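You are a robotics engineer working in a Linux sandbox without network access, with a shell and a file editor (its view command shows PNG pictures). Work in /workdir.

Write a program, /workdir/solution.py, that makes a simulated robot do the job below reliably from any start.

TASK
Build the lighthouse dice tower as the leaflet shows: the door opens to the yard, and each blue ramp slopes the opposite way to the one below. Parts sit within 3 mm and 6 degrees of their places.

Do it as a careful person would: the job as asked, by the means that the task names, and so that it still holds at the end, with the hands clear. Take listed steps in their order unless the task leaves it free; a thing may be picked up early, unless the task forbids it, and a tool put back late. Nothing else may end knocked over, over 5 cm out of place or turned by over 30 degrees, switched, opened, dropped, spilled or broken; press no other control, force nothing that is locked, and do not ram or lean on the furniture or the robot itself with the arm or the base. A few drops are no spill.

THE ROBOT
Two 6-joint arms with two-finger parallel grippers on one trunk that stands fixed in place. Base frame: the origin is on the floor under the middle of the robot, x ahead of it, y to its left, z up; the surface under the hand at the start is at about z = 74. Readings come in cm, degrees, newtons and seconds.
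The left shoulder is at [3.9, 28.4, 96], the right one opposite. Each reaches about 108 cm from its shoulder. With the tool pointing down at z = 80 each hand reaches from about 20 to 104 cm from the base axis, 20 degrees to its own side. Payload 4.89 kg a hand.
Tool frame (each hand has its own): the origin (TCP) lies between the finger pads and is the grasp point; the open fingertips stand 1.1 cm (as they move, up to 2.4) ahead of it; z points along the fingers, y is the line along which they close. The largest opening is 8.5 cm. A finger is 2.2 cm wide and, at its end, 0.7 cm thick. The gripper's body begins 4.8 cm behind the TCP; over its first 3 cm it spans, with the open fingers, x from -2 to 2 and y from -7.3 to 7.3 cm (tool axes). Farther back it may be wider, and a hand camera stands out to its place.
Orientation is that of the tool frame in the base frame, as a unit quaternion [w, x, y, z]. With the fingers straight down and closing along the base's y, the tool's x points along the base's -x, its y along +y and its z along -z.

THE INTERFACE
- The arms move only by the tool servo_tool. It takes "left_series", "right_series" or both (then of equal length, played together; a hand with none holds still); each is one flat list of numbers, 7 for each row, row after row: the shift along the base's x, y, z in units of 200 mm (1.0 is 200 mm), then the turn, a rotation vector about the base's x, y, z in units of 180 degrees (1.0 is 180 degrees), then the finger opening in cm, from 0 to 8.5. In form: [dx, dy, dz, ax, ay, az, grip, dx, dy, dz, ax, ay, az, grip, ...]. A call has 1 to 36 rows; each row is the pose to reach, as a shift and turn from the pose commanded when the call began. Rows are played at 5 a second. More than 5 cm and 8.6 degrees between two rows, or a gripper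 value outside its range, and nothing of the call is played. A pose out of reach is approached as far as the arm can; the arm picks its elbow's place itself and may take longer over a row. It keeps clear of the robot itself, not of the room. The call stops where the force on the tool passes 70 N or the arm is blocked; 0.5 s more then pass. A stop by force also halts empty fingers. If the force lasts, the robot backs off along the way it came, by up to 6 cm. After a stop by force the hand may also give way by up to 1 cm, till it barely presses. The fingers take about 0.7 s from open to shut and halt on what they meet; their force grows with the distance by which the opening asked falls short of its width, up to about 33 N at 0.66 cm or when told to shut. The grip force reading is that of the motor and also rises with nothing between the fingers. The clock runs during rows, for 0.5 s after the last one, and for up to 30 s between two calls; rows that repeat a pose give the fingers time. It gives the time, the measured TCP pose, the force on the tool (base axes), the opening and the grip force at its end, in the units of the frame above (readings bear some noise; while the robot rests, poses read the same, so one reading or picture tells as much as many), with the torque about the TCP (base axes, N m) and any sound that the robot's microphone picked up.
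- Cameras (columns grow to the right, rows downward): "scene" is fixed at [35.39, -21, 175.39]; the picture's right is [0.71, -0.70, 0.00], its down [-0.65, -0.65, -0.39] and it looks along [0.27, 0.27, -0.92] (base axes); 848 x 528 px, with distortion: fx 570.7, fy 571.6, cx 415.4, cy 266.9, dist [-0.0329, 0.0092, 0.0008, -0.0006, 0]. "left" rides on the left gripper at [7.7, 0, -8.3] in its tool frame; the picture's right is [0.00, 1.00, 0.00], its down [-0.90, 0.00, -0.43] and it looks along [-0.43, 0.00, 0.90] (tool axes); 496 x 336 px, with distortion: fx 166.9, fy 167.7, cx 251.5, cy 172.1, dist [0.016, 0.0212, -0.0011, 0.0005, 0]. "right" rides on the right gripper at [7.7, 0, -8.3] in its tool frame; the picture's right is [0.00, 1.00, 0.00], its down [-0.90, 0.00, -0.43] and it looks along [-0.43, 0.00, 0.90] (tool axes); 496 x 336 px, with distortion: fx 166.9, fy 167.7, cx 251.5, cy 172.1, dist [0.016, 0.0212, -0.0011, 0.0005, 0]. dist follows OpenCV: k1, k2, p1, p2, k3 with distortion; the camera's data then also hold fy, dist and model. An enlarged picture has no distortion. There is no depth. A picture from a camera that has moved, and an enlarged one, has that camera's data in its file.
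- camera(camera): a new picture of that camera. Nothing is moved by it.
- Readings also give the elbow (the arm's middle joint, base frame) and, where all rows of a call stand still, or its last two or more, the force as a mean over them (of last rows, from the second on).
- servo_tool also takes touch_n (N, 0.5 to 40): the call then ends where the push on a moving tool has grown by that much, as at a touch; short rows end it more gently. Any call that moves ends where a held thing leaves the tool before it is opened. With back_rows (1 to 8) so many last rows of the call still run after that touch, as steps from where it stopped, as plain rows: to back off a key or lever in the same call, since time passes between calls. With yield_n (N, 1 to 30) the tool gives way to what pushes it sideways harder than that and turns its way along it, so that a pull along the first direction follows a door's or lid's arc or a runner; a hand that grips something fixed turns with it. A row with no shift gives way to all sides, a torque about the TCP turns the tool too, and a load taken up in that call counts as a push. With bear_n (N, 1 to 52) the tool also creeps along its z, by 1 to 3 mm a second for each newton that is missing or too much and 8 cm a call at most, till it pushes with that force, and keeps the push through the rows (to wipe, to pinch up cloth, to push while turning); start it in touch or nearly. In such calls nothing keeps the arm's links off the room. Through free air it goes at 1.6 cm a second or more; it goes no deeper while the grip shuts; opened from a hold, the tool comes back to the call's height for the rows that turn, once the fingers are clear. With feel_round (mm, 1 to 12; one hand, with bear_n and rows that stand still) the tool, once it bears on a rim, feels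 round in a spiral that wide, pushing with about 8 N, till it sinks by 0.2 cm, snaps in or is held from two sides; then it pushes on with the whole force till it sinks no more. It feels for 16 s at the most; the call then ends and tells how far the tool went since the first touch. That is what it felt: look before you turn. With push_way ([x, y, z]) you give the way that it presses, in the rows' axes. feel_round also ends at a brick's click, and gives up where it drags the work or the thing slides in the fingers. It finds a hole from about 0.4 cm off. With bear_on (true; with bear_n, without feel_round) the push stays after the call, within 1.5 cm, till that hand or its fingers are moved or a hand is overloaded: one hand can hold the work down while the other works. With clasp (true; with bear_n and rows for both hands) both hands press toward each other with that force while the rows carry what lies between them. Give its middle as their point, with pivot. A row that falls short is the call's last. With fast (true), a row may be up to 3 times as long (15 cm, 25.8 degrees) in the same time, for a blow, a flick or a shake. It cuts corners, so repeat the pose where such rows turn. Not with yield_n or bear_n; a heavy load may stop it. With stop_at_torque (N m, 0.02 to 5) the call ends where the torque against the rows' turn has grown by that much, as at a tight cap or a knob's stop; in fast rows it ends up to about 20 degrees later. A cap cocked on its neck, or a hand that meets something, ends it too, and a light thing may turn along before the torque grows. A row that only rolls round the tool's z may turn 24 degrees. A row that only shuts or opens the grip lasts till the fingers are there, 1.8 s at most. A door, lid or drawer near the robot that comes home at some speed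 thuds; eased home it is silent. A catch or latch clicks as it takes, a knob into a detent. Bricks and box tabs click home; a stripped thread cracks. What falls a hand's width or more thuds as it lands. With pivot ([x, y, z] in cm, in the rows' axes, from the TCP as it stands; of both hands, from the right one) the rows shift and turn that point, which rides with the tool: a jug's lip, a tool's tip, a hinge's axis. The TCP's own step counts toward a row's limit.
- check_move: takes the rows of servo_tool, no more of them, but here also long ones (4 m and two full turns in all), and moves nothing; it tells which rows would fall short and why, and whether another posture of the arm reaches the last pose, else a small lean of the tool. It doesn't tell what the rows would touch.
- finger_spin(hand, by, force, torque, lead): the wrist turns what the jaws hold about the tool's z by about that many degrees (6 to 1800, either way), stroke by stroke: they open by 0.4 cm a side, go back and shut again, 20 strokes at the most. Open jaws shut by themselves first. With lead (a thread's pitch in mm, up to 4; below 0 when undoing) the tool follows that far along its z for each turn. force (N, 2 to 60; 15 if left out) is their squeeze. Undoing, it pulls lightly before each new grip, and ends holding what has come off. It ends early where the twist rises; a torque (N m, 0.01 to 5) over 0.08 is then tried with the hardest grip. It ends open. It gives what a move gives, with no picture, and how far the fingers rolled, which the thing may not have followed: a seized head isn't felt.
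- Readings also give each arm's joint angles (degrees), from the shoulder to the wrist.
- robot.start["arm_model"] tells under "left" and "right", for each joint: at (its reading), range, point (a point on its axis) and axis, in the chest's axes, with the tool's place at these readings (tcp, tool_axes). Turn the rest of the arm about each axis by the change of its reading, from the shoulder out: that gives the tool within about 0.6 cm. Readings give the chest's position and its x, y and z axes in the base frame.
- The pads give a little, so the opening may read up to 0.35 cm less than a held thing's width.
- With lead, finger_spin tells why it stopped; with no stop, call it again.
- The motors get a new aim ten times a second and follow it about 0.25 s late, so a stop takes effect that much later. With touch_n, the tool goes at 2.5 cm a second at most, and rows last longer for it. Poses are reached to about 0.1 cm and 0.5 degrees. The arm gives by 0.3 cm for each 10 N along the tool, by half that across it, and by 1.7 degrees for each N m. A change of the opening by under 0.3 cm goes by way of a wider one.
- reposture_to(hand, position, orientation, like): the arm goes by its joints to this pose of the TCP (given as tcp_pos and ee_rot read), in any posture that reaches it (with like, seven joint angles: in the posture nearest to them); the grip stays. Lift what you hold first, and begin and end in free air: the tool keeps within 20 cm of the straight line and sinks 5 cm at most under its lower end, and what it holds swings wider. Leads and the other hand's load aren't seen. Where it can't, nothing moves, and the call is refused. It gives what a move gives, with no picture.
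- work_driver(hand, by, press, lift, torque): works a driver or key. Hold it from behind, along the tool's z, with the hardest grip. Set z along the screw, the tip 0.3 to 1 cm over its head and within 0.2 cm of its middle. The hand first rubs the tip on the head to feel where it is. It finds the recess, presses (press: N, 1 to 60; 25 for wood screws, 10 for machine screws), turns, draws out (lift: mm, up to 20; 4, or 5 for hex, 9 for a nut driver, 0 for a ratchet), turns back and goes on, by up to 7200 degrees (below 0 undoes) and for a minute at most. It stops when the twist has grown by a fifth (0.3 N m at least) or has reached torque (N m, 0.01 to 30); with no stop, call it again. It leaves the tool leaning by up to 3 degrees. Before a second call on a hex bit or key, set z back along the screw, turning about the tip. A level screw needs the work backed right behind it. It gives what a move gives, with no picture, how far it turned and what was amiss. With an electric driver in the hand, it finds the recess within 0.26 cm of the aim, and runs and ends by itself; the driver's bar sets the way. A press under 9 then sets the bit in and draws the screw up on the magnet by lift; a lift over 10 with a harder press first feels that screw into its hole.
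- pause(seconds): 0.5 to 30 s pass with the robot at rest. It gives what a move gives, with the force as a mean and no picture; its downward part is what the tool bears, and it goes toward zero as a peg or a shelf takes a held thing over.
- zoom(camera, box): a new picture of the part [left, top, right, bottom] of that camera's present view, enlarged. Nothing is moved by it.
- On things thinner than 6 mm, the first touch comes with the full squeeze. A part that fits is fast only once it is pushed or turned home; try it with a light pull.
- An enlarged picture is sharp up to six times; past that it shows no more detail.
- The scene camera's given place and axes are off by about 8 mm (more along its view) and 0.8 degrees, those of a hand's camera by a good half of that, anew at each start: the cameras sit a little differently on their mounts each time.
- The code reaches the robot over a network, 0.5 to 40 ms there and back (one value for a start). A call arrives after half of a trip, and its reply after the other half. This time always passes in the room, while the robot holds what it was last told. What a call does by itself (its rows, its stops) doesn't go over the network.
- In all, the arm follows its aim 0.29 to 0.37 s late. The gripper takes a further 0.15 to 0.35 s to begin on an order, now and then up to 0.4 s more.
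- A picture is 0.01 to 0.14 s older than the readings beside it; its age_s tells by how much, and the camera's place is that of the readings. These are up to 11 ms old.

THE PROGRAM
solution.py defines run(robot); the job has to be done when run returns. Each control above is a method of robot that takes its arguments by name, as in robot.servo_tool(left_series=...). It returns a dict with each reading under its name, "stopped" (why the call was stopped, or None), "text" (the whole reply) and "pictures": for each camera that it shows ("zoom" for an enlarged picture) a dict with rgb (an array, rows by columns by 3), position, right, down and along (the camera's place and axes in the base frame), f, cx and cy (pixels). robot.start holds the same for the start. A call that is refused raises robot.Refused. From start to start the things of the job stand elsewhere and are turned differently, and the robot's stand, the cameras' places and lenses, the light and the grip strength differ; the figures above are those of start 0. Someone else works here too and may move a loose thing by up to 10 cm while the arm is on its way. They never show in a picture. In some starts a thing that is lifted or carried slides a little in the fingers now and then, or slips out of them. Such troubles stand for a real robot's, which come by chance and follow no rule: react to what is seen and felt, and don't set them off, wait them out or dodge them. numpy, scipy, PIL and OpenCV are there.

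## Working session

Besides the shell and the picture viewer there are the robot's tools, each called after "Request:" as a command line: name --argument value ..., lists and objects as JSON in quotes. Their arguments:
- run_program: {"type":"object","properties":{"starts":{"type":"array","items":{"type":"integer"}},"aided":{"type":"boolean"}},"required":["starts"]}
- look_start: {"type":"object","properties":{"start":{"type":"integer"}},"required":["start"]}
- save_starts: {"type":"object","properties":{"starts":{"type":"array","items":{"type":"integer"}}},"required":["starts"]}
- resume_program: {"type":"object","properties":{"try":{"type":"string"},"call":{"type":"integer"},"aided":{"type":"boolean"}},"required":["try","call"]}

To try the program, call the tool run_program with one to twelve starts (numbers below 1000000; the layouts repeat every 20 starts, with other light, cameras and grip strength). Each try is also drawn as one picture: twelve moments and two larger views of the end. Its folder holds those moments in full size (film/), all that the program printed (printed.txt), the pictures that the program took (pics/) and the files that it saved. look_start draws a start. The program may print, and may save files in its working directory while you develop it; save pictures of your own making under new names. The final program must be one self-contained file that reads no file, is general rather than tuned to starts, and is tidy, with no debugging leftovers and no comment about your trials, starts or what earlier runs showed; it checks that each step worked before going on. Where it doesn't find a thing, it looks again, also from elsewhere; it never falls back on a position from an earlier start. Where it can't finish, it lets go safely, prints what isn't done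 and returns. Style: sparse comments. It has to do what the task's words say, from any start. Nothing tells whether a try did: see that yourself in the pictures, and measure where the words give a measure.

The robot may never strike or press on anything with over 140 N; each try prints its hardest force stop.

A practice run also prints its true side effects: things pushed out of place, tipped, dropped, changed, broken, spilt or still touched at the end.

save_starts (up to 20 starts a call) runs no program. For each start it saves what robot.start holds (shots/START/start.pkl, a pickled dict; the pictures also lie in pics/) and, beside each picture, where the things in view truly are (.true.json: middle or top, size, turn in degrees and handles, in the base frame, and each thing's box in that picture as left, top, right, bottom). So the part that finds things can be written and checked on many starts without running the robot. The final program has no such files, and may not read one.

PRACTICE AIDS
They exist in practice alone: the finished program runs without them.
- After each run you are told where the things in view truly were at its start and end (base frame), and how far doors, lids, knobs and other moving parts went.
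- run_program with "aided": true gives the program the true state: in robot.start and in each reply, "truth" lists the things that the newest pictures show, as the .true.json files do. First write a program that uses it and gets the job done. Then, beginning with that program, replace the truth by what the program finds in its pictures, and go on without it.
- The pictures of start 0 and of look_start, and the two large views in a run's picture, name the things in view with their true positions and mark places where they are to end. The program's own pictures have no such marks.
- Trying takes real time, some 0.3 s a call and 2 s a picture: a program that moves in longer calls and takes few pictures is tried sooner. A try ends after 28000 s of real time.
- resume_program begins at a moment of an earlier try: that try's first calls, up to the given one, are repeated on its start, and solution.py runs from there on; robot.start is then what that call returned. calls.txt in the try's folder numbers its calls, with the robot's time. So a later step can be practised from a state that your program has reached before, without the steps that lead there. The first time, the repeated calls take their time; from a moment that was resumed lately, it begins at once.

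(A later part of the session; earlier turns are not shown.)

```bash
cd /workdir && ls && wc -l src/*.py && cat mk.sh && cat src/a_geom.py
```

```text
__pycache__
base.py
dev
lg.sh
mk.sh
mont.py
pics
runs
shots
sm.py
solution.py
src
start0
survey.py
  305 src/a_geom.py
  362 src/b_see.py
  173 src/c_arm.py
  701 src/d_task.py
  115 src/z_debug.py
 1656 total
#!/bin/sh
cd /workdir
if [ "$1" = final ]; then cat src/[a-y]_*.py > solution.py; else cat src/*.py > solution.py; fi
python3 -m py_compile solution.py && wc -l solution.py
"""Builds the lighthouse dice tower. Lengths are in cm, angles in degrees, poses are 4 x 4 matrices."""
from collections import Counter, namedtuple
from contextlib import suppress
from functools import partial
from itertools import product

import cv2
import numpy as np
from numpy.linalg import inv, norm
from scipy.spatial import ConvexHull
from scipy.spatial.distance import cdist
from scipy.spatial.transform import Rotation

HANDS = ('left', 'right')
UP = np.array([0., 0., 1.])


# ---------------------------------------------------------------- geometry

def rigid(shift=(0, 0, 0), turn=(0, 0, 0)):
    pose = np.eye(4)
    pose[:3, :3] = Rotation.from_rotvec(turn, degrees=True).as_matrix()
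    pose[:3, 3] = shift
    return pose


def spin(x=0, y=0, z=0):
    return rigid(turn=(x, y, z))


def placed(pose, position):
    pose = pose.copy()
    pose[:3, 3] = position
    return pose


def shifted(pose, shift):
    return placed(pose, pose[:3, 3] + shift)


def apply(pose, points):
    return np.asarray(points) @ pose[:3, :3].T + pose[:3, 3]


def turn_between(a, b):
    return Rotation.from_matrix(b[:3, :3] @ a[:3, :3].T).as_rotvec(degrees=True)


def distance(a, b):
    return norm(a[:3, 3] - b[:3, 3])


def tilt(pose):
    return np.degrees(np.arccos(np.clip(pose[2, 2], -1, 1)))


def bearing(vector):
    return np.degrees(np.arctan2(vector[1], vector[0]))


def wrap(angle):
    return (angle + 180) % 360 - 180


def ramp(value, low, high):
    return np.clip((value - low) / (high - low), 0, 1)


def swing_and_twist(pose):
    """Splits an orientation into a turn about the vertical and the least turn that then tilts it."""
    axis = np.cross(UP, pose[:3, 2])
    swing = axis / max(norm(axis), 1e-9) * tilt(pose)
    return swing, bearing((rigid(turn=-swing) @ pose)[:3, 0])


def levelled(pose):
    return rigid(pose[:3, 3], (0, 0, swing_and_twist(pose)[1]))


FLIP = spin(y=180)


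# ---------------------------------------------------------------- shapes

BLUE, FELT, GREEN, RED, YELLOW, WOOD, GREY, WHITE, BLACK = range(9)
SIGHTS = np.array([[np.sqrt(1 - z * z) * np.cos(2.4 * i), np.sqrt(1 - z * z) * np.sin(2.4 * i), z]
                   for i, z in enumerate(np.linspace(-.998, .998, 500))], np.float32)


def loop(corners):
    return list(zip(corners, corners[1:] + corners[:1]))


def square(width, z):
    return loop([(x * width / 2, y * width / 2, z) for x, y in ((1, -1), (1, 1), (-1, 1), (-1, -1))])


def posts(width, z0, z1):
    return [(low[0], high[0]) for low, high in zip(square(width, z0), square(width, z1))]


def ring(radius, z, count=24):
    return [(radius * np.cos(a), radius * np.sin(a), z) for a in np.arange(count) * 2 * np.pi / count]


def circle(radius, z):
    return loop(ring(radius / np.cos(np.pi / 24), z))


def block(x0, x1, y0, y1, z0, z1):
    return list(product((x0, x1), (y0, y1), (z0, z1)))


def tube(outer, inner, z0, z1):
    o, i = outer / 2, inner / 2
    return [block(i, o, -o, o, z0, z1), block(-o, -i, -o, o, z0, z1),
            block(-o, o, i, o, z0, z1), block(-o, o, -o, -i, z0, z1)]


def dots(lines, colour, shares=(.15, .5, .85)):
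    return [(np.add(a, np.subtract(b, a) * s), colour) for a, b in lines for s in shares]


def wedge(x0, x1, z0, z1, width=3.58):
    near, far = ([(x0, y, z0), (x0, y, z1), (x1, y, z0)] for y in (-width / 2, width / 2))
    across = [(np.add(near[a], np.subtract(near[b], near[a]) * s), np.add(far[a], np.subtract(far[b], far[a]) * s))
              for a, b, shares in ((1, 2, (.2, .5, .8)), (1, 0, (.15, .35))) for s in shares]
    return loop(near) + loop(far) + list(zip(near, far)), near + far, dots(across, BLUE)


def faces_of(solids):
    faces = [np.unique(ConvexHull(np.array(s, float)).equations.round(5), axis=0) for s in solids]
    padded = np.tile([0., 0., 0., -1.], (len(faces), max(map(len, faces)), 1))
    for row, own in zip(padded, faces):
        row[:len(own)] = own
    return padded


def in_sight(points, eye, faces):
    start = faces[..., :3] @ points.T + faces[..., 3:] + .015
    rate = faces[..., :3] @ (eye - points).T
    cut = -start / np.where(abs(rate) < 1e-9, 1e-9, rate)
    enter, leave = np.where(rate <= -1e-9, cut, 0).max(1), np.where(rate > -1e-9, cut, 1).min(1)
    return ~(np.maximum(enter, 0) < leave).any(0)


class Shape:
    """Edges, convex solids and coloured spots of a thing. A colour ~c stands for any colour but c."""

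    def __init__(self, name, lines, solids, spots, alike=(0,), outlines=(), bulk=None, step=.3):
        self.name = name
        self.alike = [spin(z=a) for a in alike]
        self.faces = faces_of(solids)
        self.corners = np.concatenate(solids).astype(float)
        self.low, self.high = self.corners.min(0), self.corners.max(0)
        self.middle = (self.low + self.high) / 2
        self.boxes = np.array([(np.min(s, 0), np.max(s, 0)) for s in bulk or [self.corners]], float)
        samples = []
        for a, b, normal in [(a, b, (0, 0, 0)) for a, b in lines] + list(outlines):
            along = np.subtract(b, a)
            count = max(1, round(norm(along) / step))
            samples += [(a + along * (i + .5) / count, along / norm(along), normal) for i in range(count)]
        self.points, self.tangents, self.normals = np.array(samples).transpose(1, 0, 2)
        self.spots = np.array([s[0] for s in spots], float)
        self.colours = np.array([s[1] for s in spots])
        self.sparse = np.arange(1, len(samples), 3)
        self.edge_sight = np.array([self.edges_seen(self.middle + 60 * s, self.sparse) for s in SIGHTS], np.float32)
        self.spot_sight = np.array([in_sight(self.spots, self.middle + 60 * s, self.faces) for s in SIGHTS],
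                                   np.float32)

    def edges_seen(self, eye, which=slice(None)):
        rays = eye - self.points[which]
        grazing = abs((rays * self.normals[which]).sum(1)) < .13 * norm(rays, axis=1)
        return grazing & in_sight(self.points[which], eye, self.faces)

    def centre(self, pose):
        return apply(pose, self.middle)

    def resting(self, pose, position):
        """The pose turned alike whose middle is over the position and whose lowest point is at its height."""
        pose = placed(pose, (0, 0, 0))
        return placed(pose, np.subtract(position, (*self.centre(pose)[:2], apply(pose, self.corners)[:, 2].min())))

    def nearest_alike(self, pose, other):
        if self is LAMP:
            return pose @ spin(z=swing_and_twist(inv(pose) @ other)[1])
        return min((pose @ a for a in self.alike), key=lambda p: norm(turn_between(p, other)))


QUARTERS = (0, 90, 180, 270)


def storey(name, rim, wall, height=4., door=False):
    outer, inner = 5.18, 4.42
    lines = square(outer, height) + square(inner, height) + posts(outer, 0, height)
    lines += square(outer, 0)[door:] + square(inner, 0)[door:]
    solids = tube(outer, inner, 0, height)
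    spots = dots(square(4.8, height) + square(4.8, 0)[door:], rim) + dots(square(7, height), ~rim)
    for width, z in product((outer,) if door else (outer, inner), (.8, 2.4 if door else 3.2)):
        spots += dots(square(width, z)[door:], wall, (.3, .7))
    if door:
        lines += loop([(outer / 2, y, z) for y, z in ((1.6, 0), (1.6, 3.2), (-1.6, 3.2), (-1.6, 0))])[:3]
        solids[:1] = [block(inner / 2, outer / 2, *span) for span in
                      ((-2, 2, 3.2, height), (1.6, 2.3, 0, height), (-2.3, -1.6, 0, height))]
        spots += dots(square(outer, .8)[:1] + square(outer, 2.4)[:1], ~wall, (.3, .5, .7))
    return Shape(name, lines, solids, spots, (0,) if door else QUARTERS)


def ramp_deck():
    edges, slope, blue = wedge(-1.79, -.08, .62, 3.3)
    lines = square(5.77, .5) + square(5.77, 1.3) + posts(5.77, .5, 1.3) + edges
    lines += square(4.28, 1.3) + square(4.28, 1.8) + square(3.62, 1.8) + square(4.28, 0) + square(3.62, 0)
    wood = dots(square(5.1, 1.3) + square(5.1, .5) + square(3.95, 1.8)[:1], WOOD)
    solids = tube(5.77, 3.62, .5, 1.3) + tube(4.28, 3.62, 0, 1.8) + [slope]
    bulk = [block(-2.9, 2.9, -2.9, 2.9, 0, 1.3), block(-2.15, 2.15, -2.15, 2.15, 0, 3.3)]
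    return Shape('ramp deck', lines, solids, blue + wood, bulk=bulk)


def gallery():
    lines = [line for z in (.55, 1.37, 2.28, 2.6) for line in square(5.96, z)] + posts(5.96, .55, 2.6)
    lines += square(5.42, 2.6) + square(5.42, 2.28) + square(3.07, 1.39) + square(3.09, 0) + square(4.28, 0)
    solids = tube(5.96, 3.09, .55, 1.37) + tube(4.28, 3.09, 0, .55) + tube(5.96, 5.42, 2.28, 2.6)
    spots = dots(square(4.2, 1.37) + square(5.7, 2.6) + square(5.1, .55) + square(5.96, .9), BLACK)
    return Shape('black gallery', lines, solids, spots + dots(square(7.6, 1.3), ~BLACK), QUARTERS)


def lamp_room():
    lines = circle(2.58, 5.2) + circle(2.28, 5.2) + circle(2.58, 4.2) + circle(1.88, .58) + circle(1.88, 3.4)
    outlines = [(a, b, n) for a, b, n in zip(ring(1.88, .5), ring(1.88, 3.4), ring(1, 0))]
    outlines += [(a, b, n) for a, b, n in zip(ring(2.58, 4.2), ring(2.58, 5.2), ring(1, 0))]
    solids = [ring(2.58, 5.2) + ring(2.58, 4.2) + ring(1.88, 3.4), ring(1.88, 3.4) + ring(1.88, .5),
              ring(1.5, .5, 8) + ring(1.5, 0, 8)]
    spots = [(p, RED) for p in ring(2.4, 5.2, 12) + ring(1.8, 5.2, 12) + ring(2.58, 4.7, 12)]
    spots += [(p, YELLOW) for p in ring(1.88, 1, 12) + ring(1.88, 2.4, 12)]
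    spots += [(p, ~RED) for p in ring(3.4, 5.2, 12)]
    return Shape('lamp room', lines, solids, spots, range(0, 360, 45), outlines)


def dice_yard():
    edges, slope, _ = wedge(-1.8, 1.8, 1.9, 3.9)
    lines = square(4.28, 1.9) + square(4.28, 1.4) + edges + [((3.5, -4.9, 1.4), (3.5, 4.9, 1.4))]
    lines += loop([(3.5, 5.48, 1.4), (-4.48, 5.48, 1.4), (-4.48, -5.48, 1.4), (3.5, -5.48, 1.4)])[:3]
    for x, y, z in ((15.48, 5.48, 2.75), (14.9, 4.9, 2.75), (14.9, 4.9, 1.4)):
        lines += loop([(3.5, y, z), (x, y, z), (x, -y, z), (3.5, -y, z)])[:3]
    solids = [block(-4.48, 15.48, -5.48, 5.48, 0, 1.4), block(-2.14, 2.14, -2.14, 2.14, 1.4, 1.9), slope,
              block(3.5, 15.48, 4.9, 5.48, 1, 2.75), block(3.5, 15.48, -5.48, -4.9, 1, 2.75),
              block(14.9, 15.48, -5.48, 5.48, 1, 2.75)]
    spots = dots([((x, -4.5, 1.4), (x, 4.5, 1.4)) for x in (4.5, 7.5, 10.5, 13.5)], FELT)
    spots += dots([((-4, y, 1.4), (3.4, y, 1.4)) for y in (-4.5, -3, 3, 4.5)], WOOD)
    return Shape('dice yard', lines, solids, spots, bulk=solids)


def leaflet():
    def outline(margin):
        return loop([(0, y * (21 - margin), z)
                     for y, z in ((1, margin), (-1, margin), (-1, 29.7 - margin), (1, 29.7 - margin))])

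    shares = np.linspace(.03, .97, 12)
    spots = dots(outline(1) + outline(2.5), GREY, shares) + dots(outline(-1.5)[:1], ~GREY, shares)
    spots += dots([((0, y, 0), (0, y, 5)) for y in (-22.5, 22.5)], ~GREY)
    return Shape('leaflet', outline(0), [block(0, 3, -21, 21, 0, 29.7)], spots, step=.6)


def tub():
    def outline(x, y, z):
        return loop([(x, -y, z), (x, y, z), (-x, y, z), (-x, -y, z)])

    lines = [(np.add(a, np.subtract(b, a) * .15), np.add(a, np.subtract(b, a) * .85))
             for a, b in outline(15, 11.1, 4.5)]
    shares = np.linspace(.15, .85, 6)
    spots = dots(outline(14.3, 10.4, 4.5) + outline(12, 8, 2), ~WOOD, shares)
    spots += dots(outline(16.5, 9, 4.5)[::2], WOOD, shares)
    return Shape('tub', lines, [block(-15, 15, -11.1, 11.1, 0, 4.5)], spots, step=.6)


DOOR_STOREY = storey('green door storey', GREEN, GREEN, 5., door=True)
WHITE_STOREY, RED_STOREY = storey('white storey', WHITE, GREY), storey('red storey', RED, RED)
DECK, GALLERY, LAMP, YARD, LEAFLET, TUB = ramp_deck(), gallery(), lamp_room(), dice_yard(), leaflet(), tub()
LEAFLET_LEAN = spin(y=27)

# The leaflet's steps, each with its turn on the yard: local +x is the way a door opens or a ramp descends.
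STEPS = [(DOOR_STOREY, 0), (DECK, 180), (WHITE_STOREY, 0), (DECK, 0), (RED_STOREY, 0), (DECK, 180),
         (WHITE_STOREY, 0), (GALLERY, 0), (LAMP, 0)]
RISE = {YARD: 1.4, DOOR_STOREY: 4.5, DECK: 1.3, WHITE_STOREY: 3.5, RED_STOREY: 3.5, GALLERY: .85}
LIP = .5

# Turns that leave these parts looking much the same.
TWINS = {DOOR_STOREY: [spin(z=a) for a in QUARTERS[1:]] + [spin(z=a) @ rigid(UP * 5, (180, 0, 0)) for a in QUARTERS],
         DECK: [rigid(UP * 1.8, (180, 0, 0))], GALLERY: [rigid(UP * 3.15, (180, 0, 0))]}


class Thing:
    """A shape at a pose. It is sure once the pose has been told from its twins."""

    def __init__(self, shape, pose, sure=False):
        self.shape, self.pose, self.sure = shape, pose, sure

    @property
    def centre(self):
        return self.shape.centre(self.pose)

    def gap(self, balls):
        local = apply(inv(self.pose), balls[:, :3])[:, None]
        beyond = np.maximum(self.shape.boxes[:, 0] - local, local - self.shape.boxes[:, 1])
        return (norm(beyond.clip(0), axis=2) + beyond.max(2).clip(None, 0) - balls[:, 3:]).min()
```

```bash
cd /workdir && cat src/c_arm.py && cat src/z_debug.py
```

```text
# ---------------------------------------------------------------- arms

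class Trouble(Exception):
    """A step did not go as planned."""


def tip_ahead(opening):
    return 2.4 - 1.3 * (opening / 8.5) ** 2.4


def finger_blocks(opening):
    tip, half = tip_ahead(opening), opening / 2
    return [b for s in (-1, 1) for b in (block(-1.25, 1.25, s * (half - .12), s * (half + 1.5), tip - 4, tip + .1),
                                         block(-2, 2, s * (half - .5), s * 7.3, -8, tip - 4))]


def hand_balls(tool, opening):
    """Balls (x, y, z, radius) that cover the fingers, the gripper and its camera."""
    tip, half = tip_ahead(opening), opening / 2
    balls = [(0, 0, -9.5, 4.2), (0, 0, -14, 4.5), (0, 0, -19, 4.8), (5, 0, -12, 2.6)]
    balls += [(0, y, -6.5, 2.1) for y in (-5.2, -2.6, 0, 2.6, 5.2)] + [(8.3, y, -9.8, 2.7) for y in (-.8, .8)]
    for s in (-1, 1):
        balls += [(x, s * (half + .35), tip - .25, .25) for x in (-.85, 0, .85)]
        balls += [(x, s * (half + .7), tip - z, .7) for x in (-.5, .5) for z in (1.3, 2.5)]
        balls.append((0, s * (half + 1.2), -3, 1.6))
    balls = np.array(balls)
    return np.c_[apply(tool, balls[:, :3]), balls[:, 3]]


def backed(tool, length):
    return tool @ rigid((0, 0, -length))


def sweep(start, end, step, stations=(), twist=0.):
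    """Poses from start to end by way of stations (position, share of the turn). It twists the way nearer to twist."""
    (swing0, twist0), (swing1, twist1) = swing_and_twist(start @ FLIP), swing_and_twist(end @ FLIP)
    twist += wrap(twist1 - twist0 - twist)
    marks, poses = [np.r_[m] for m in ((start[:3, 3], 0), *stations, (end[:3, 3], 1))], []
    for a, b in zip(marks, marks[1:]):
        count = int(max(norm((b - a)[:3]) / step, (abs(twist) + norm(swing1 - swing0)) * (b - a)[3] / 7.5)) + 1
        poses += [rigid(m[:3], swing0 + (swing1 - swing0) * m[3]) @ spin(z=twist0 + twist * m[3]) @ FLIP
                  for m in np.linspace(a, b, count + 1)[1:]]
        poses.append(poses[-1])
    return poses


class Arm:
    def __init__(self, robot, hand):
        self.robot, self.hand, self.reply = robot, hand, robot.start
        self.side = 1 if hand == 'left' else -1
        self.grip, self.load, self.span = 8.5, None, 0
        model, chest = robot.start['arm_model'][hand], rigid(robot.start['chest position'])
        chest[:3, :3] = np.transpose(robot.start['chest axes'])
        self.used = norm(model['axis'], axis=1) > .5
        axes = np.array(model['axis'])[self.used] @ chest[:3, :3].T
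        self.axes, self.pivots = axes / norm(axes, axis=1)[:, None], apply(chest, model['point'])[self.used]
        self.rest, self.limits = np.array(model['at'])[self.used], np.array(model['range'], float)[self.used].T
        self.limits += [[4, 4, 20, 4, 0, 6], [-4, -4, -8, -4, 0, -6]]
        self.limits[:, 4] = 25, 155
        self.rest_pose = placed(self.pose, apply(chest, model['tcp']))
        self.twists = np.zeros((6, 4, 4))
        self.twists[:, :3, :3] = np.cross(np.eye(3), self.axes[:, None])
        self.twists[:, :3, 3] = np.cross(self.pivots, self.axes)
        self.lens = robot.start['pictures'][hand]
        self.gains = white_balance(self.lens['rgb'])
        self.camera, self.mount = inv(self.pose) @ camera_pose(self.lens), np.eye(4)

    def reading(self, name):
        return self.reply[f'{self.hand}_{name}']

    @property
    def pose(self):
        pose = rigid(self.reading('tcp_pos'))
        pose[:3, :3] = Rotation.from_quat(np.roll(self.reading('ee_rot'), -1)).as_matrix()
        return pose

    @property
    def joints(self):
        return np.array(self.reading('joint angles'))[self.used]

    @property
    def dropped(self):
        return self.load is not None and self.reading('opening') < self.span - .8

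    def forward(self, joints):
        angles = np.radians(joints - self.rest)[:, None, None]
        chain = np.eye(4) + np.sin(angles) * self.twists + (1 - np.cos(angles)) * (self.twists @ self.twists)
        for k in range(1, 6):
            chain[k] = chain[k - 1] @ chain[k]
        axes, pivots = ((chain[:, :3, :3] @ a[..., None])[..., 0] for a in (self.axes, self.pivots))
        return chain[5] @ self.rest_pose, axes, pivots + chain[:, :3, 3]

    def solve(self, pose, seed=None):
        """Joint angles for a tool pose in the usual posture, or None. With a seed, the wrist may not unwind."""
        joints = seed
        if seed is None:
            swing = bearing(pose[:3, 3] - self.pivots[0]) - bearing(self.rest_pose[:3, 3] - self.pivots[0])
            twist = swing_and_twist(pose @ inv(self.rest_pose))[1] - swing
            joints = self.rest + (swing * self.axes[0, 2], 0, 0, 0, 0, twist * self.axes[5, 2])
        for _ in range(16):
            now, axes, pivots = self.forward(joints)
            error = np.r_[(pose[:3, 3] - now[:3, 3]) / 30, np.radians(turn_between(now, pose))]
            if norm(error) < .002:
                if seed is None:
                    joints[5] = wrap(joints[5])
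                return joints if ((joints > self.limits[0]) & (joints < self.limits[1])).all() else None
            slopes = np.vstack([np.cross(axes, now[:3, 3] - pivots).T / 30, axes.T])
            step = np.degrees(np.linalg.solve(slopes.T @ slopes + 1e-3 * np.eye(6), slopes.T @ error))
            joints = joints + step * min(1, 25 / abs(step).max())
        return None

    def link_balls(self, joints):
        """Balls that cover the forearm (the first five) and the wrist."""
        _, axes, pivots = self.forward(joints)
        forearm = np.linspace(pivots[2], pivots[3], 5)
        wrist = [pivots[4], pivots[4] - 3 * axes[4] * self.side, (pivots[3] + pivots[4]) / 2]
        return np.c_[np.vstack([forearm, wrist, pivots[4] + 10 * axes[4] * self.side]), np.full(9, 5.2)]

    def play(self, poses, grip=None, touch=None):
        """Runs through the poses. Tells whether it got to the end without a touch."""
        self.grip = self.grip if grip is None else float(min(grip, 8.5))
        for first in range(0, len(poses), 22):
            start, rows = self.pose, []
            for pose in poses[first:first + 22]:
                rows += [*(pose[:3, 3] - start[:3, 3]) / 20, *turn_between(start, pose) / 180, self.grip]
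            self.reply = self.robot.servo_tool(**{f'{self.hand}_series': [float(r) for r in rows]},
                                               **({'touch_n': touch} if touch else {}))
            if self.dropped:
                raise Trouble(f'the {self.load.shape.name} slipped out')
            if touch and self.reply['stopped']:
                return False
            if distance(self.pose, pose) > 1.5 or norm(turn_between(self.pose, pose)) > 6:
                raise Trouble(f'the {self.hand} arm did not get through')
        return True

    def glide(self, end, step=3., touch=None):
        return self.play(sweep(self.pose, end, step), touch=touch)

    def settle(self, goal, tolerance=.03):
        for _ in range(7):
            error = goal[:3, 3] - self.pose[:3, 3]
            if abs(error[:2]).max() < tolerance and abs(error[2]) < .1 and norm(turn_between(self.pose, goal)) < .4:
                return
            self.glide(goal, 1)

    def set_grip(self, opening):
        self.play([self.pose] * 5, opening)

    def blockers(self, tool, with_load=True):
        fingers = [(faces_of(finger_blocks(self.reading('opening'))), tool)]
        return fingers + ([(self.load.shape.faces, tool @ self.load.pose)] if self.load and with_load else [])

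    def zoom_box(self, tool, point, field):
        x, y, depth = apply(inv(tool @ self.camera @ self.mount), point)
        size = np.array(self.lens['rgb'].shape[1::-1])
        centre = np.array([x, y]) / depth * self.lens['f'] + (self.lens['cx'], self.lens['cy'])
        half = np.broadcast_to(field, 2) * self.lens['f'] / depth / 2
        return np.r_[np.maximum(centre - half, 0), np.minimum(centre + half, size)].round(), depth

    def look(self, point, field, hiding=(), with_load=True):
        """An enlarged picture that spans the field, in cm, around the point."""
        box, depth = self.zoom_box(self.pose, point, field)
        picture = self.robot.zoom(camera=self.hand, box=[int(b) for b in box])['pictures']['zoom']
        blockers = self.blockers(self.pose, with_load) + [(t.shape.faces, t.pose) for t in hiding]
        return View(picture, depth, self.mount, blockers, self.gains)

    def aimed(self, point, length, yaw, lean=0, roll=0, off=24, aside=0):
        """The tool pose that has the point at this length from the camera, off degrees off the fingers' way."""
        turn = spin(z=yaw) @ spin(y=-lean) @ spin(x=roll) @ FLIP
        ray = (spin(y=-off) @ spin(x=aside))[:3, 2]
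        return placed(turn, point - apply(turn, self.camera[:3, 3] + ray * length))


# ======== development only
import time as _time, traceback as _tb, pickle as _pk, os as _os
np.set_printoptions(suppress=True, precision=2, linewidth=200)
cv2.setNumThreads(1)
_log = open('log.txt', 'w'); _S = dict(clock=0, n=0, truth={}, calls=0, views=[])
def L(*a): print(f"[{_S['calls']:3d} {_S['clock']:6.1f} {_time.process_time():5.0f}]", *a, file=_log, flush=True)
def _fmt(p): return f'{p[:3,3]} yaw {swing_and_twist(p)[1] if tilt(p) < 150 else bearing(p[:, 0]):.1f} tilt {tilt(p):.1f}'
def _draw(view, items, tag):
    im = np.ascontiguousarray(np.clip((view.image[..., ::-1] / 255) ** .75 * 270, 0, 255).astype(np.uint8))
    for sh, p in items:
        W = apply(p, sh.points); ok = sh.edges_seen(apply(inv(p), view.pose[:3, 3])) & view.open_to(W)
        for u in view.project(W[ok]): cv2.circle(im, tuple(np.round(u * 8).astype(int).tolist()), 7, (0, 255, 255), -1, cv2.LINE_AA, 3)
    cv2.putText(im, f"{_S['calls']} {tag}", (4, 16), 0, .5, (255, 0, 255), 1, cv2.LINE_AA)
    cv2.imwrite(f"o{_S['calls']:03d}_{tag.split()[0]}.jpg", im)
class _Spy:
    def __init__(s, r): s.r = r; s.start = r.start; s.Refused = r.Refused
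    def __getattr__(s, k):
        def call(**kw):
            _S['calls'] += 1
            if _S['calls'] > 850: raise SystemExit
            o = getattr(s.r, k)(**kw)
            _S['clock'] = o.get('clock', _S['clock'])
            if o.get('truth'): _S['truth'] = o['truth']
            if k == 'zoom': _S['pic'] = o['pictures']['zoom']
            if o.get('stopped') and 'touch_n' not in kw: L('STOPPED', o['stopped'])
            for l in o.get('text', '').split('\n'):
                if 'sound' in l or 'heard' in l: L('SOUND', l)
            return o
        return call
def _true(c):
    t = sorted([o for o in _S['truth'] if 'size' in o and norm(np.subtract(o['centre'], c)) < 2.5], key=lambda o: norm(c - o['centre']))
    return f"d={c - t[0]['centre']} yaw {t[0]['yaw']} tilt {t[0]['tilt']}" if t else ''
def _wrap(cls, name, after=None, before=None):
    f = getattr(cls, name)
    def g(self, *a, **k):
        if before: before(self, *a, **k)
        try: r = f(self, *a, **k)
        except Exception as e:
            if not getattr(e, 'told', 0):
                e.told = 1; L('TROUBLE in', name, repr(e))
                if 'view' in _S: _draw(_S['view'], [], 'trouble'); _S['views'].append((_S['calls'], 'trouble', 'dice yard', np.eye(4), _S['pic'], _S['view'].focal / _S['view'].scale, _S['view'].mount.copy(), _S['view'].blockers, _S['gains']))
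            raise
        if after: after(self, r, *a, **k)
        return r
    setattr(cls, name, g)
def _seen(tag, sh, p):
    v = _S['view']; l = likeness(sh, p, v); _draw(v, [(sh, p)], f'{tag} {l:.2f}')
    _S['views'].append((_S['calls'], tag, sh.name, p, _S['pic'], v.focal / v.scale, v.mount.copy(), v.blockers, _S['gains']))
    return f'like {l:.2f} {_true(sh.centre(p))}'
_wrap(Arm, 'look', lambda s, r, *a, **k: _S.update(view=r, gains=s.gains))
_wrap(Arm, 'play', lambda s, r, poses, grip=None, touch=None: touch and not r and L('  touch at', s.pose[:3, 3], 'short', distance(s.pose, poses[-1]).round(2), s.reading('contact_force')))
_wrap(Arm, 'settle', lambda s, r, g, *a: L('  settled', (s.pose[:3, 3] - g[:3, 3]).round(3).tolist(), turn_between(g, s.pose)))
_wrap(Builder, 'calibrate', lambda s, r, *a: L('calibrated', _fmt(s.tower[0].pose), [(m.mount[:3, 3], turn_between(np.eye(4), m.mount)) for m in s.arms], [_fmt(f.pose) for f in s.fixtures]))
_wrap(Builder, 'take_stock', lambda s, r, *a: [L('stock', t.shape.name, _fmt(t.pose)) for t in s.loose[_S['nl']:]], lambda s, *a: _S.update(nl=len(s.loose)))
_wrap(Builder, 'track_down', lambda s, r, *a: [L('tracked', t.shape.name, _fmt(t.pose)) for t in s.loose[_S['nl']:]], lambda s, *a: _S.update(nl=len(s.loose)))
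_locate = locate
def locate(sh, p, v, *a):
    r = _locate(sh, p, v, *a)
    if _tb.extract_stack()[-2].name != 'inspect': L(' locate', _tb.extract_stack()[-2].name, sh.name, _fmt(r[0]), _seen('locate', sh, r[0]))
    return r
_wrap(Builder, 'find_tubs', lambda s, r, *a: L('tubs', [_fmt(t.pose) for t in s.tubs]))
_wrap(Builder, 'choose', lambda s, r, sh: L('CHOSE', r.part.shape.name, _fmt(r.pose), r.arm.hand, r.hold.width, r.hold.lean, round(r.cost), r.stop is not None and _fmt(r.stop)))
_wrap(Builder, 'inspect', lambda s, r, arm, p: L(' inspect', r, _fmt(p.pose), _seen('inspect', p.shape, p.pose)))
_wrap(Builder, 'look_around', lambda s, r, p: L(' around', p, _draw(_S['view'], [(t.shape, t.pose) for t in s.loose], 'around')))
_wrap(Builder, 'look_in_hand', lambda s, r, arm, *a: L(' inhand' if r or a else ' inhand SLID', arm.load.centre.round(3).tolist(), _fmt(FLIP @ arm.load.pose), arm.reading('opening'), _seen('hand', arm.load.shape, arm.pose @ arm.load.pose)))
_wrap(Builder, 'sight_tower', lambda s, r, arm, t: L(' tower', _fmt(s.tower[-1].pose), 'moved', (s.tower[-1].pose - _S['top'])[:3, 3], _seen('tower', s.tower[-1].shape, s.tower[-1].pose)), lambda s, *a: _S.update(top=s.tower[-1].pose))
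_wrap(Builder, 'insert', lambda s, r, arm: L(' INSERTED', ((arm.pose @ arm.load.pose)[:3, 3] - s.seat()[:3, 3]), 'q', arm.joints))
_wrap(Builder, 'check_top', lambda s, r, arm, *a: L(' confirm', r, 'levels', len(s.tower) - 1, _fmt(_S['t'].pose), _S['t'].shape is not DOOR_STOREY and _seen('confirm', _S['t'].shape, _S['t'].pose)), lambda s, *a: _S.update(t=s.tower[-1]))
_wrap(Builder, 'find_door', lambda s, r, arm, p: L(' door', _fmt(p.pose), doorway(p.pose, _S['view']).round(2), _seen('door', p.shape, p.pose)))
_wrap(Builder, 'review', lambda s, r: L('REVIEWED', len(s.tower) - 1, _fmt(s.tower[0].pose)))
_wrap(Builder, 'set_down', lambda s, r, *a: L('SET DOWN', _fmt(s.loose[-1].pose)))
def _both(p):
    v = _S['view']; return [round(float(likeness(p.shape, fit(p.shape, p.pose @ t, [v]), v)), 2) for t in TWINS[p.shape]]
_wrap(Builder, 'find_way_up', lambda s, r, arm, p: L(' wayup', r, p.shape.name, _fmt(p.pose), _both(p), _seen('wayup', p.shape, p.pose)))
_wrap(Builder, 'centre_on_yard', lambda s, r, arm: L(' centred', _S['off'][:2], (s.tower[0].pose - arm.pose @ arm.load.pose)[:2, 3], arm.reading('contact_force')), lambda s, arm: _S.update(off=(s.tower[0].pose - arm.pose @ arm.load.pose)[:3, 3]))
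INJECT = dict(tumble=.45, carry=.2, over=.15)
for _n in ('advance', 'get_bearings', 'free_hands', 'park'): _wrap(Builder, _n)
def _arm_fault(s, plan):
    part = plan.part; k = len(s.tower); _S['fault'] = None
    if k not in _S.setdefault('hit', set()) and _S.get('faults', 0) < 6:
        _S['hit'].add(k); u = _S['rng'].uniform()
        for name, p in INJECT.items():
            if 0 <= u < p and not (name == 'tumble' and part.shape is WHITE_STOREY): _S['fault'] = name
            u -= p
def _drop(arm, poses, why):
    _S['fault'] = None; _S['faults'] = _S.get('faults', 0) + 1; load, arm.load = arm.load, None
    L('INJECT', why, load.shape.name, _fmt(poses[0] @ load.pose))
    _play(arm, poses + [poses[-1]] * 3, arm.span + 2); arm.load = load
    _play(arm, [arm.pose] * 5, 0)
_play = Arm.play
def _faulty_play(arm, poses, grip=None, touch=None):
    f, b, rng = _S.get('fault'), _S['b'], _S['rng']
    if arm.load and arm.load is not _S.get('fresh'): _S['fresh'] = arm.load; return _play(arm, poses, grip, touch)
    if f and arm.load:
        if f == 'tumble':
            for _ in range(60):
                g = placed(rigid(turn=arm.pose[:3, 1] * rng.choice((-1, 1)) * rng.uniform(45, 75)) @ arm.pose, arm.pose[:3, 3] + (*rng.normal(size=2) * 3, rng.uniform(-2, 5)))
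                r = b.route(arm, g, 8)
                if r: _play(arm, r); break
            _drop(arm, [arm.pose], f)
        if f == 'carry' and len(poses) > 5:
            k = rng.integers(2, len(poses) - 1); _play(arm, poses[:k]); _drop(arm, poses[k:k + 4], f)
        if f == 'over' and touch:
            _play(arm, sweep(arm.pose, shifted(arm.pose, (*rng.normal(size=2) * .3, -rng.uniform(0, 1))), 3)); _drop(arm, [arm.pose], f)
    return _play(arm, poses, grip, touch)
Arm.play = _faulty_play
_wrap(Builder, 'pick', None, _arm_fault)
_wrap(Builder, 'work', None, lambda s: _S.update(b=s, rng=np.random.default_rng(int(abs(s.arms[0].camera[:3, 3].sum() + s.arms[0].lens['f'] + s.arms[0].lens['cx']) * 1000))))
_run = run
def run(robot):
    try: _run(_Spy(robot))
    except BaseException: L(_tb.format_exc()); raise
    finally: L('END'); _pk.dump(_S['views'], open('views.pkl', 'wb'))
```

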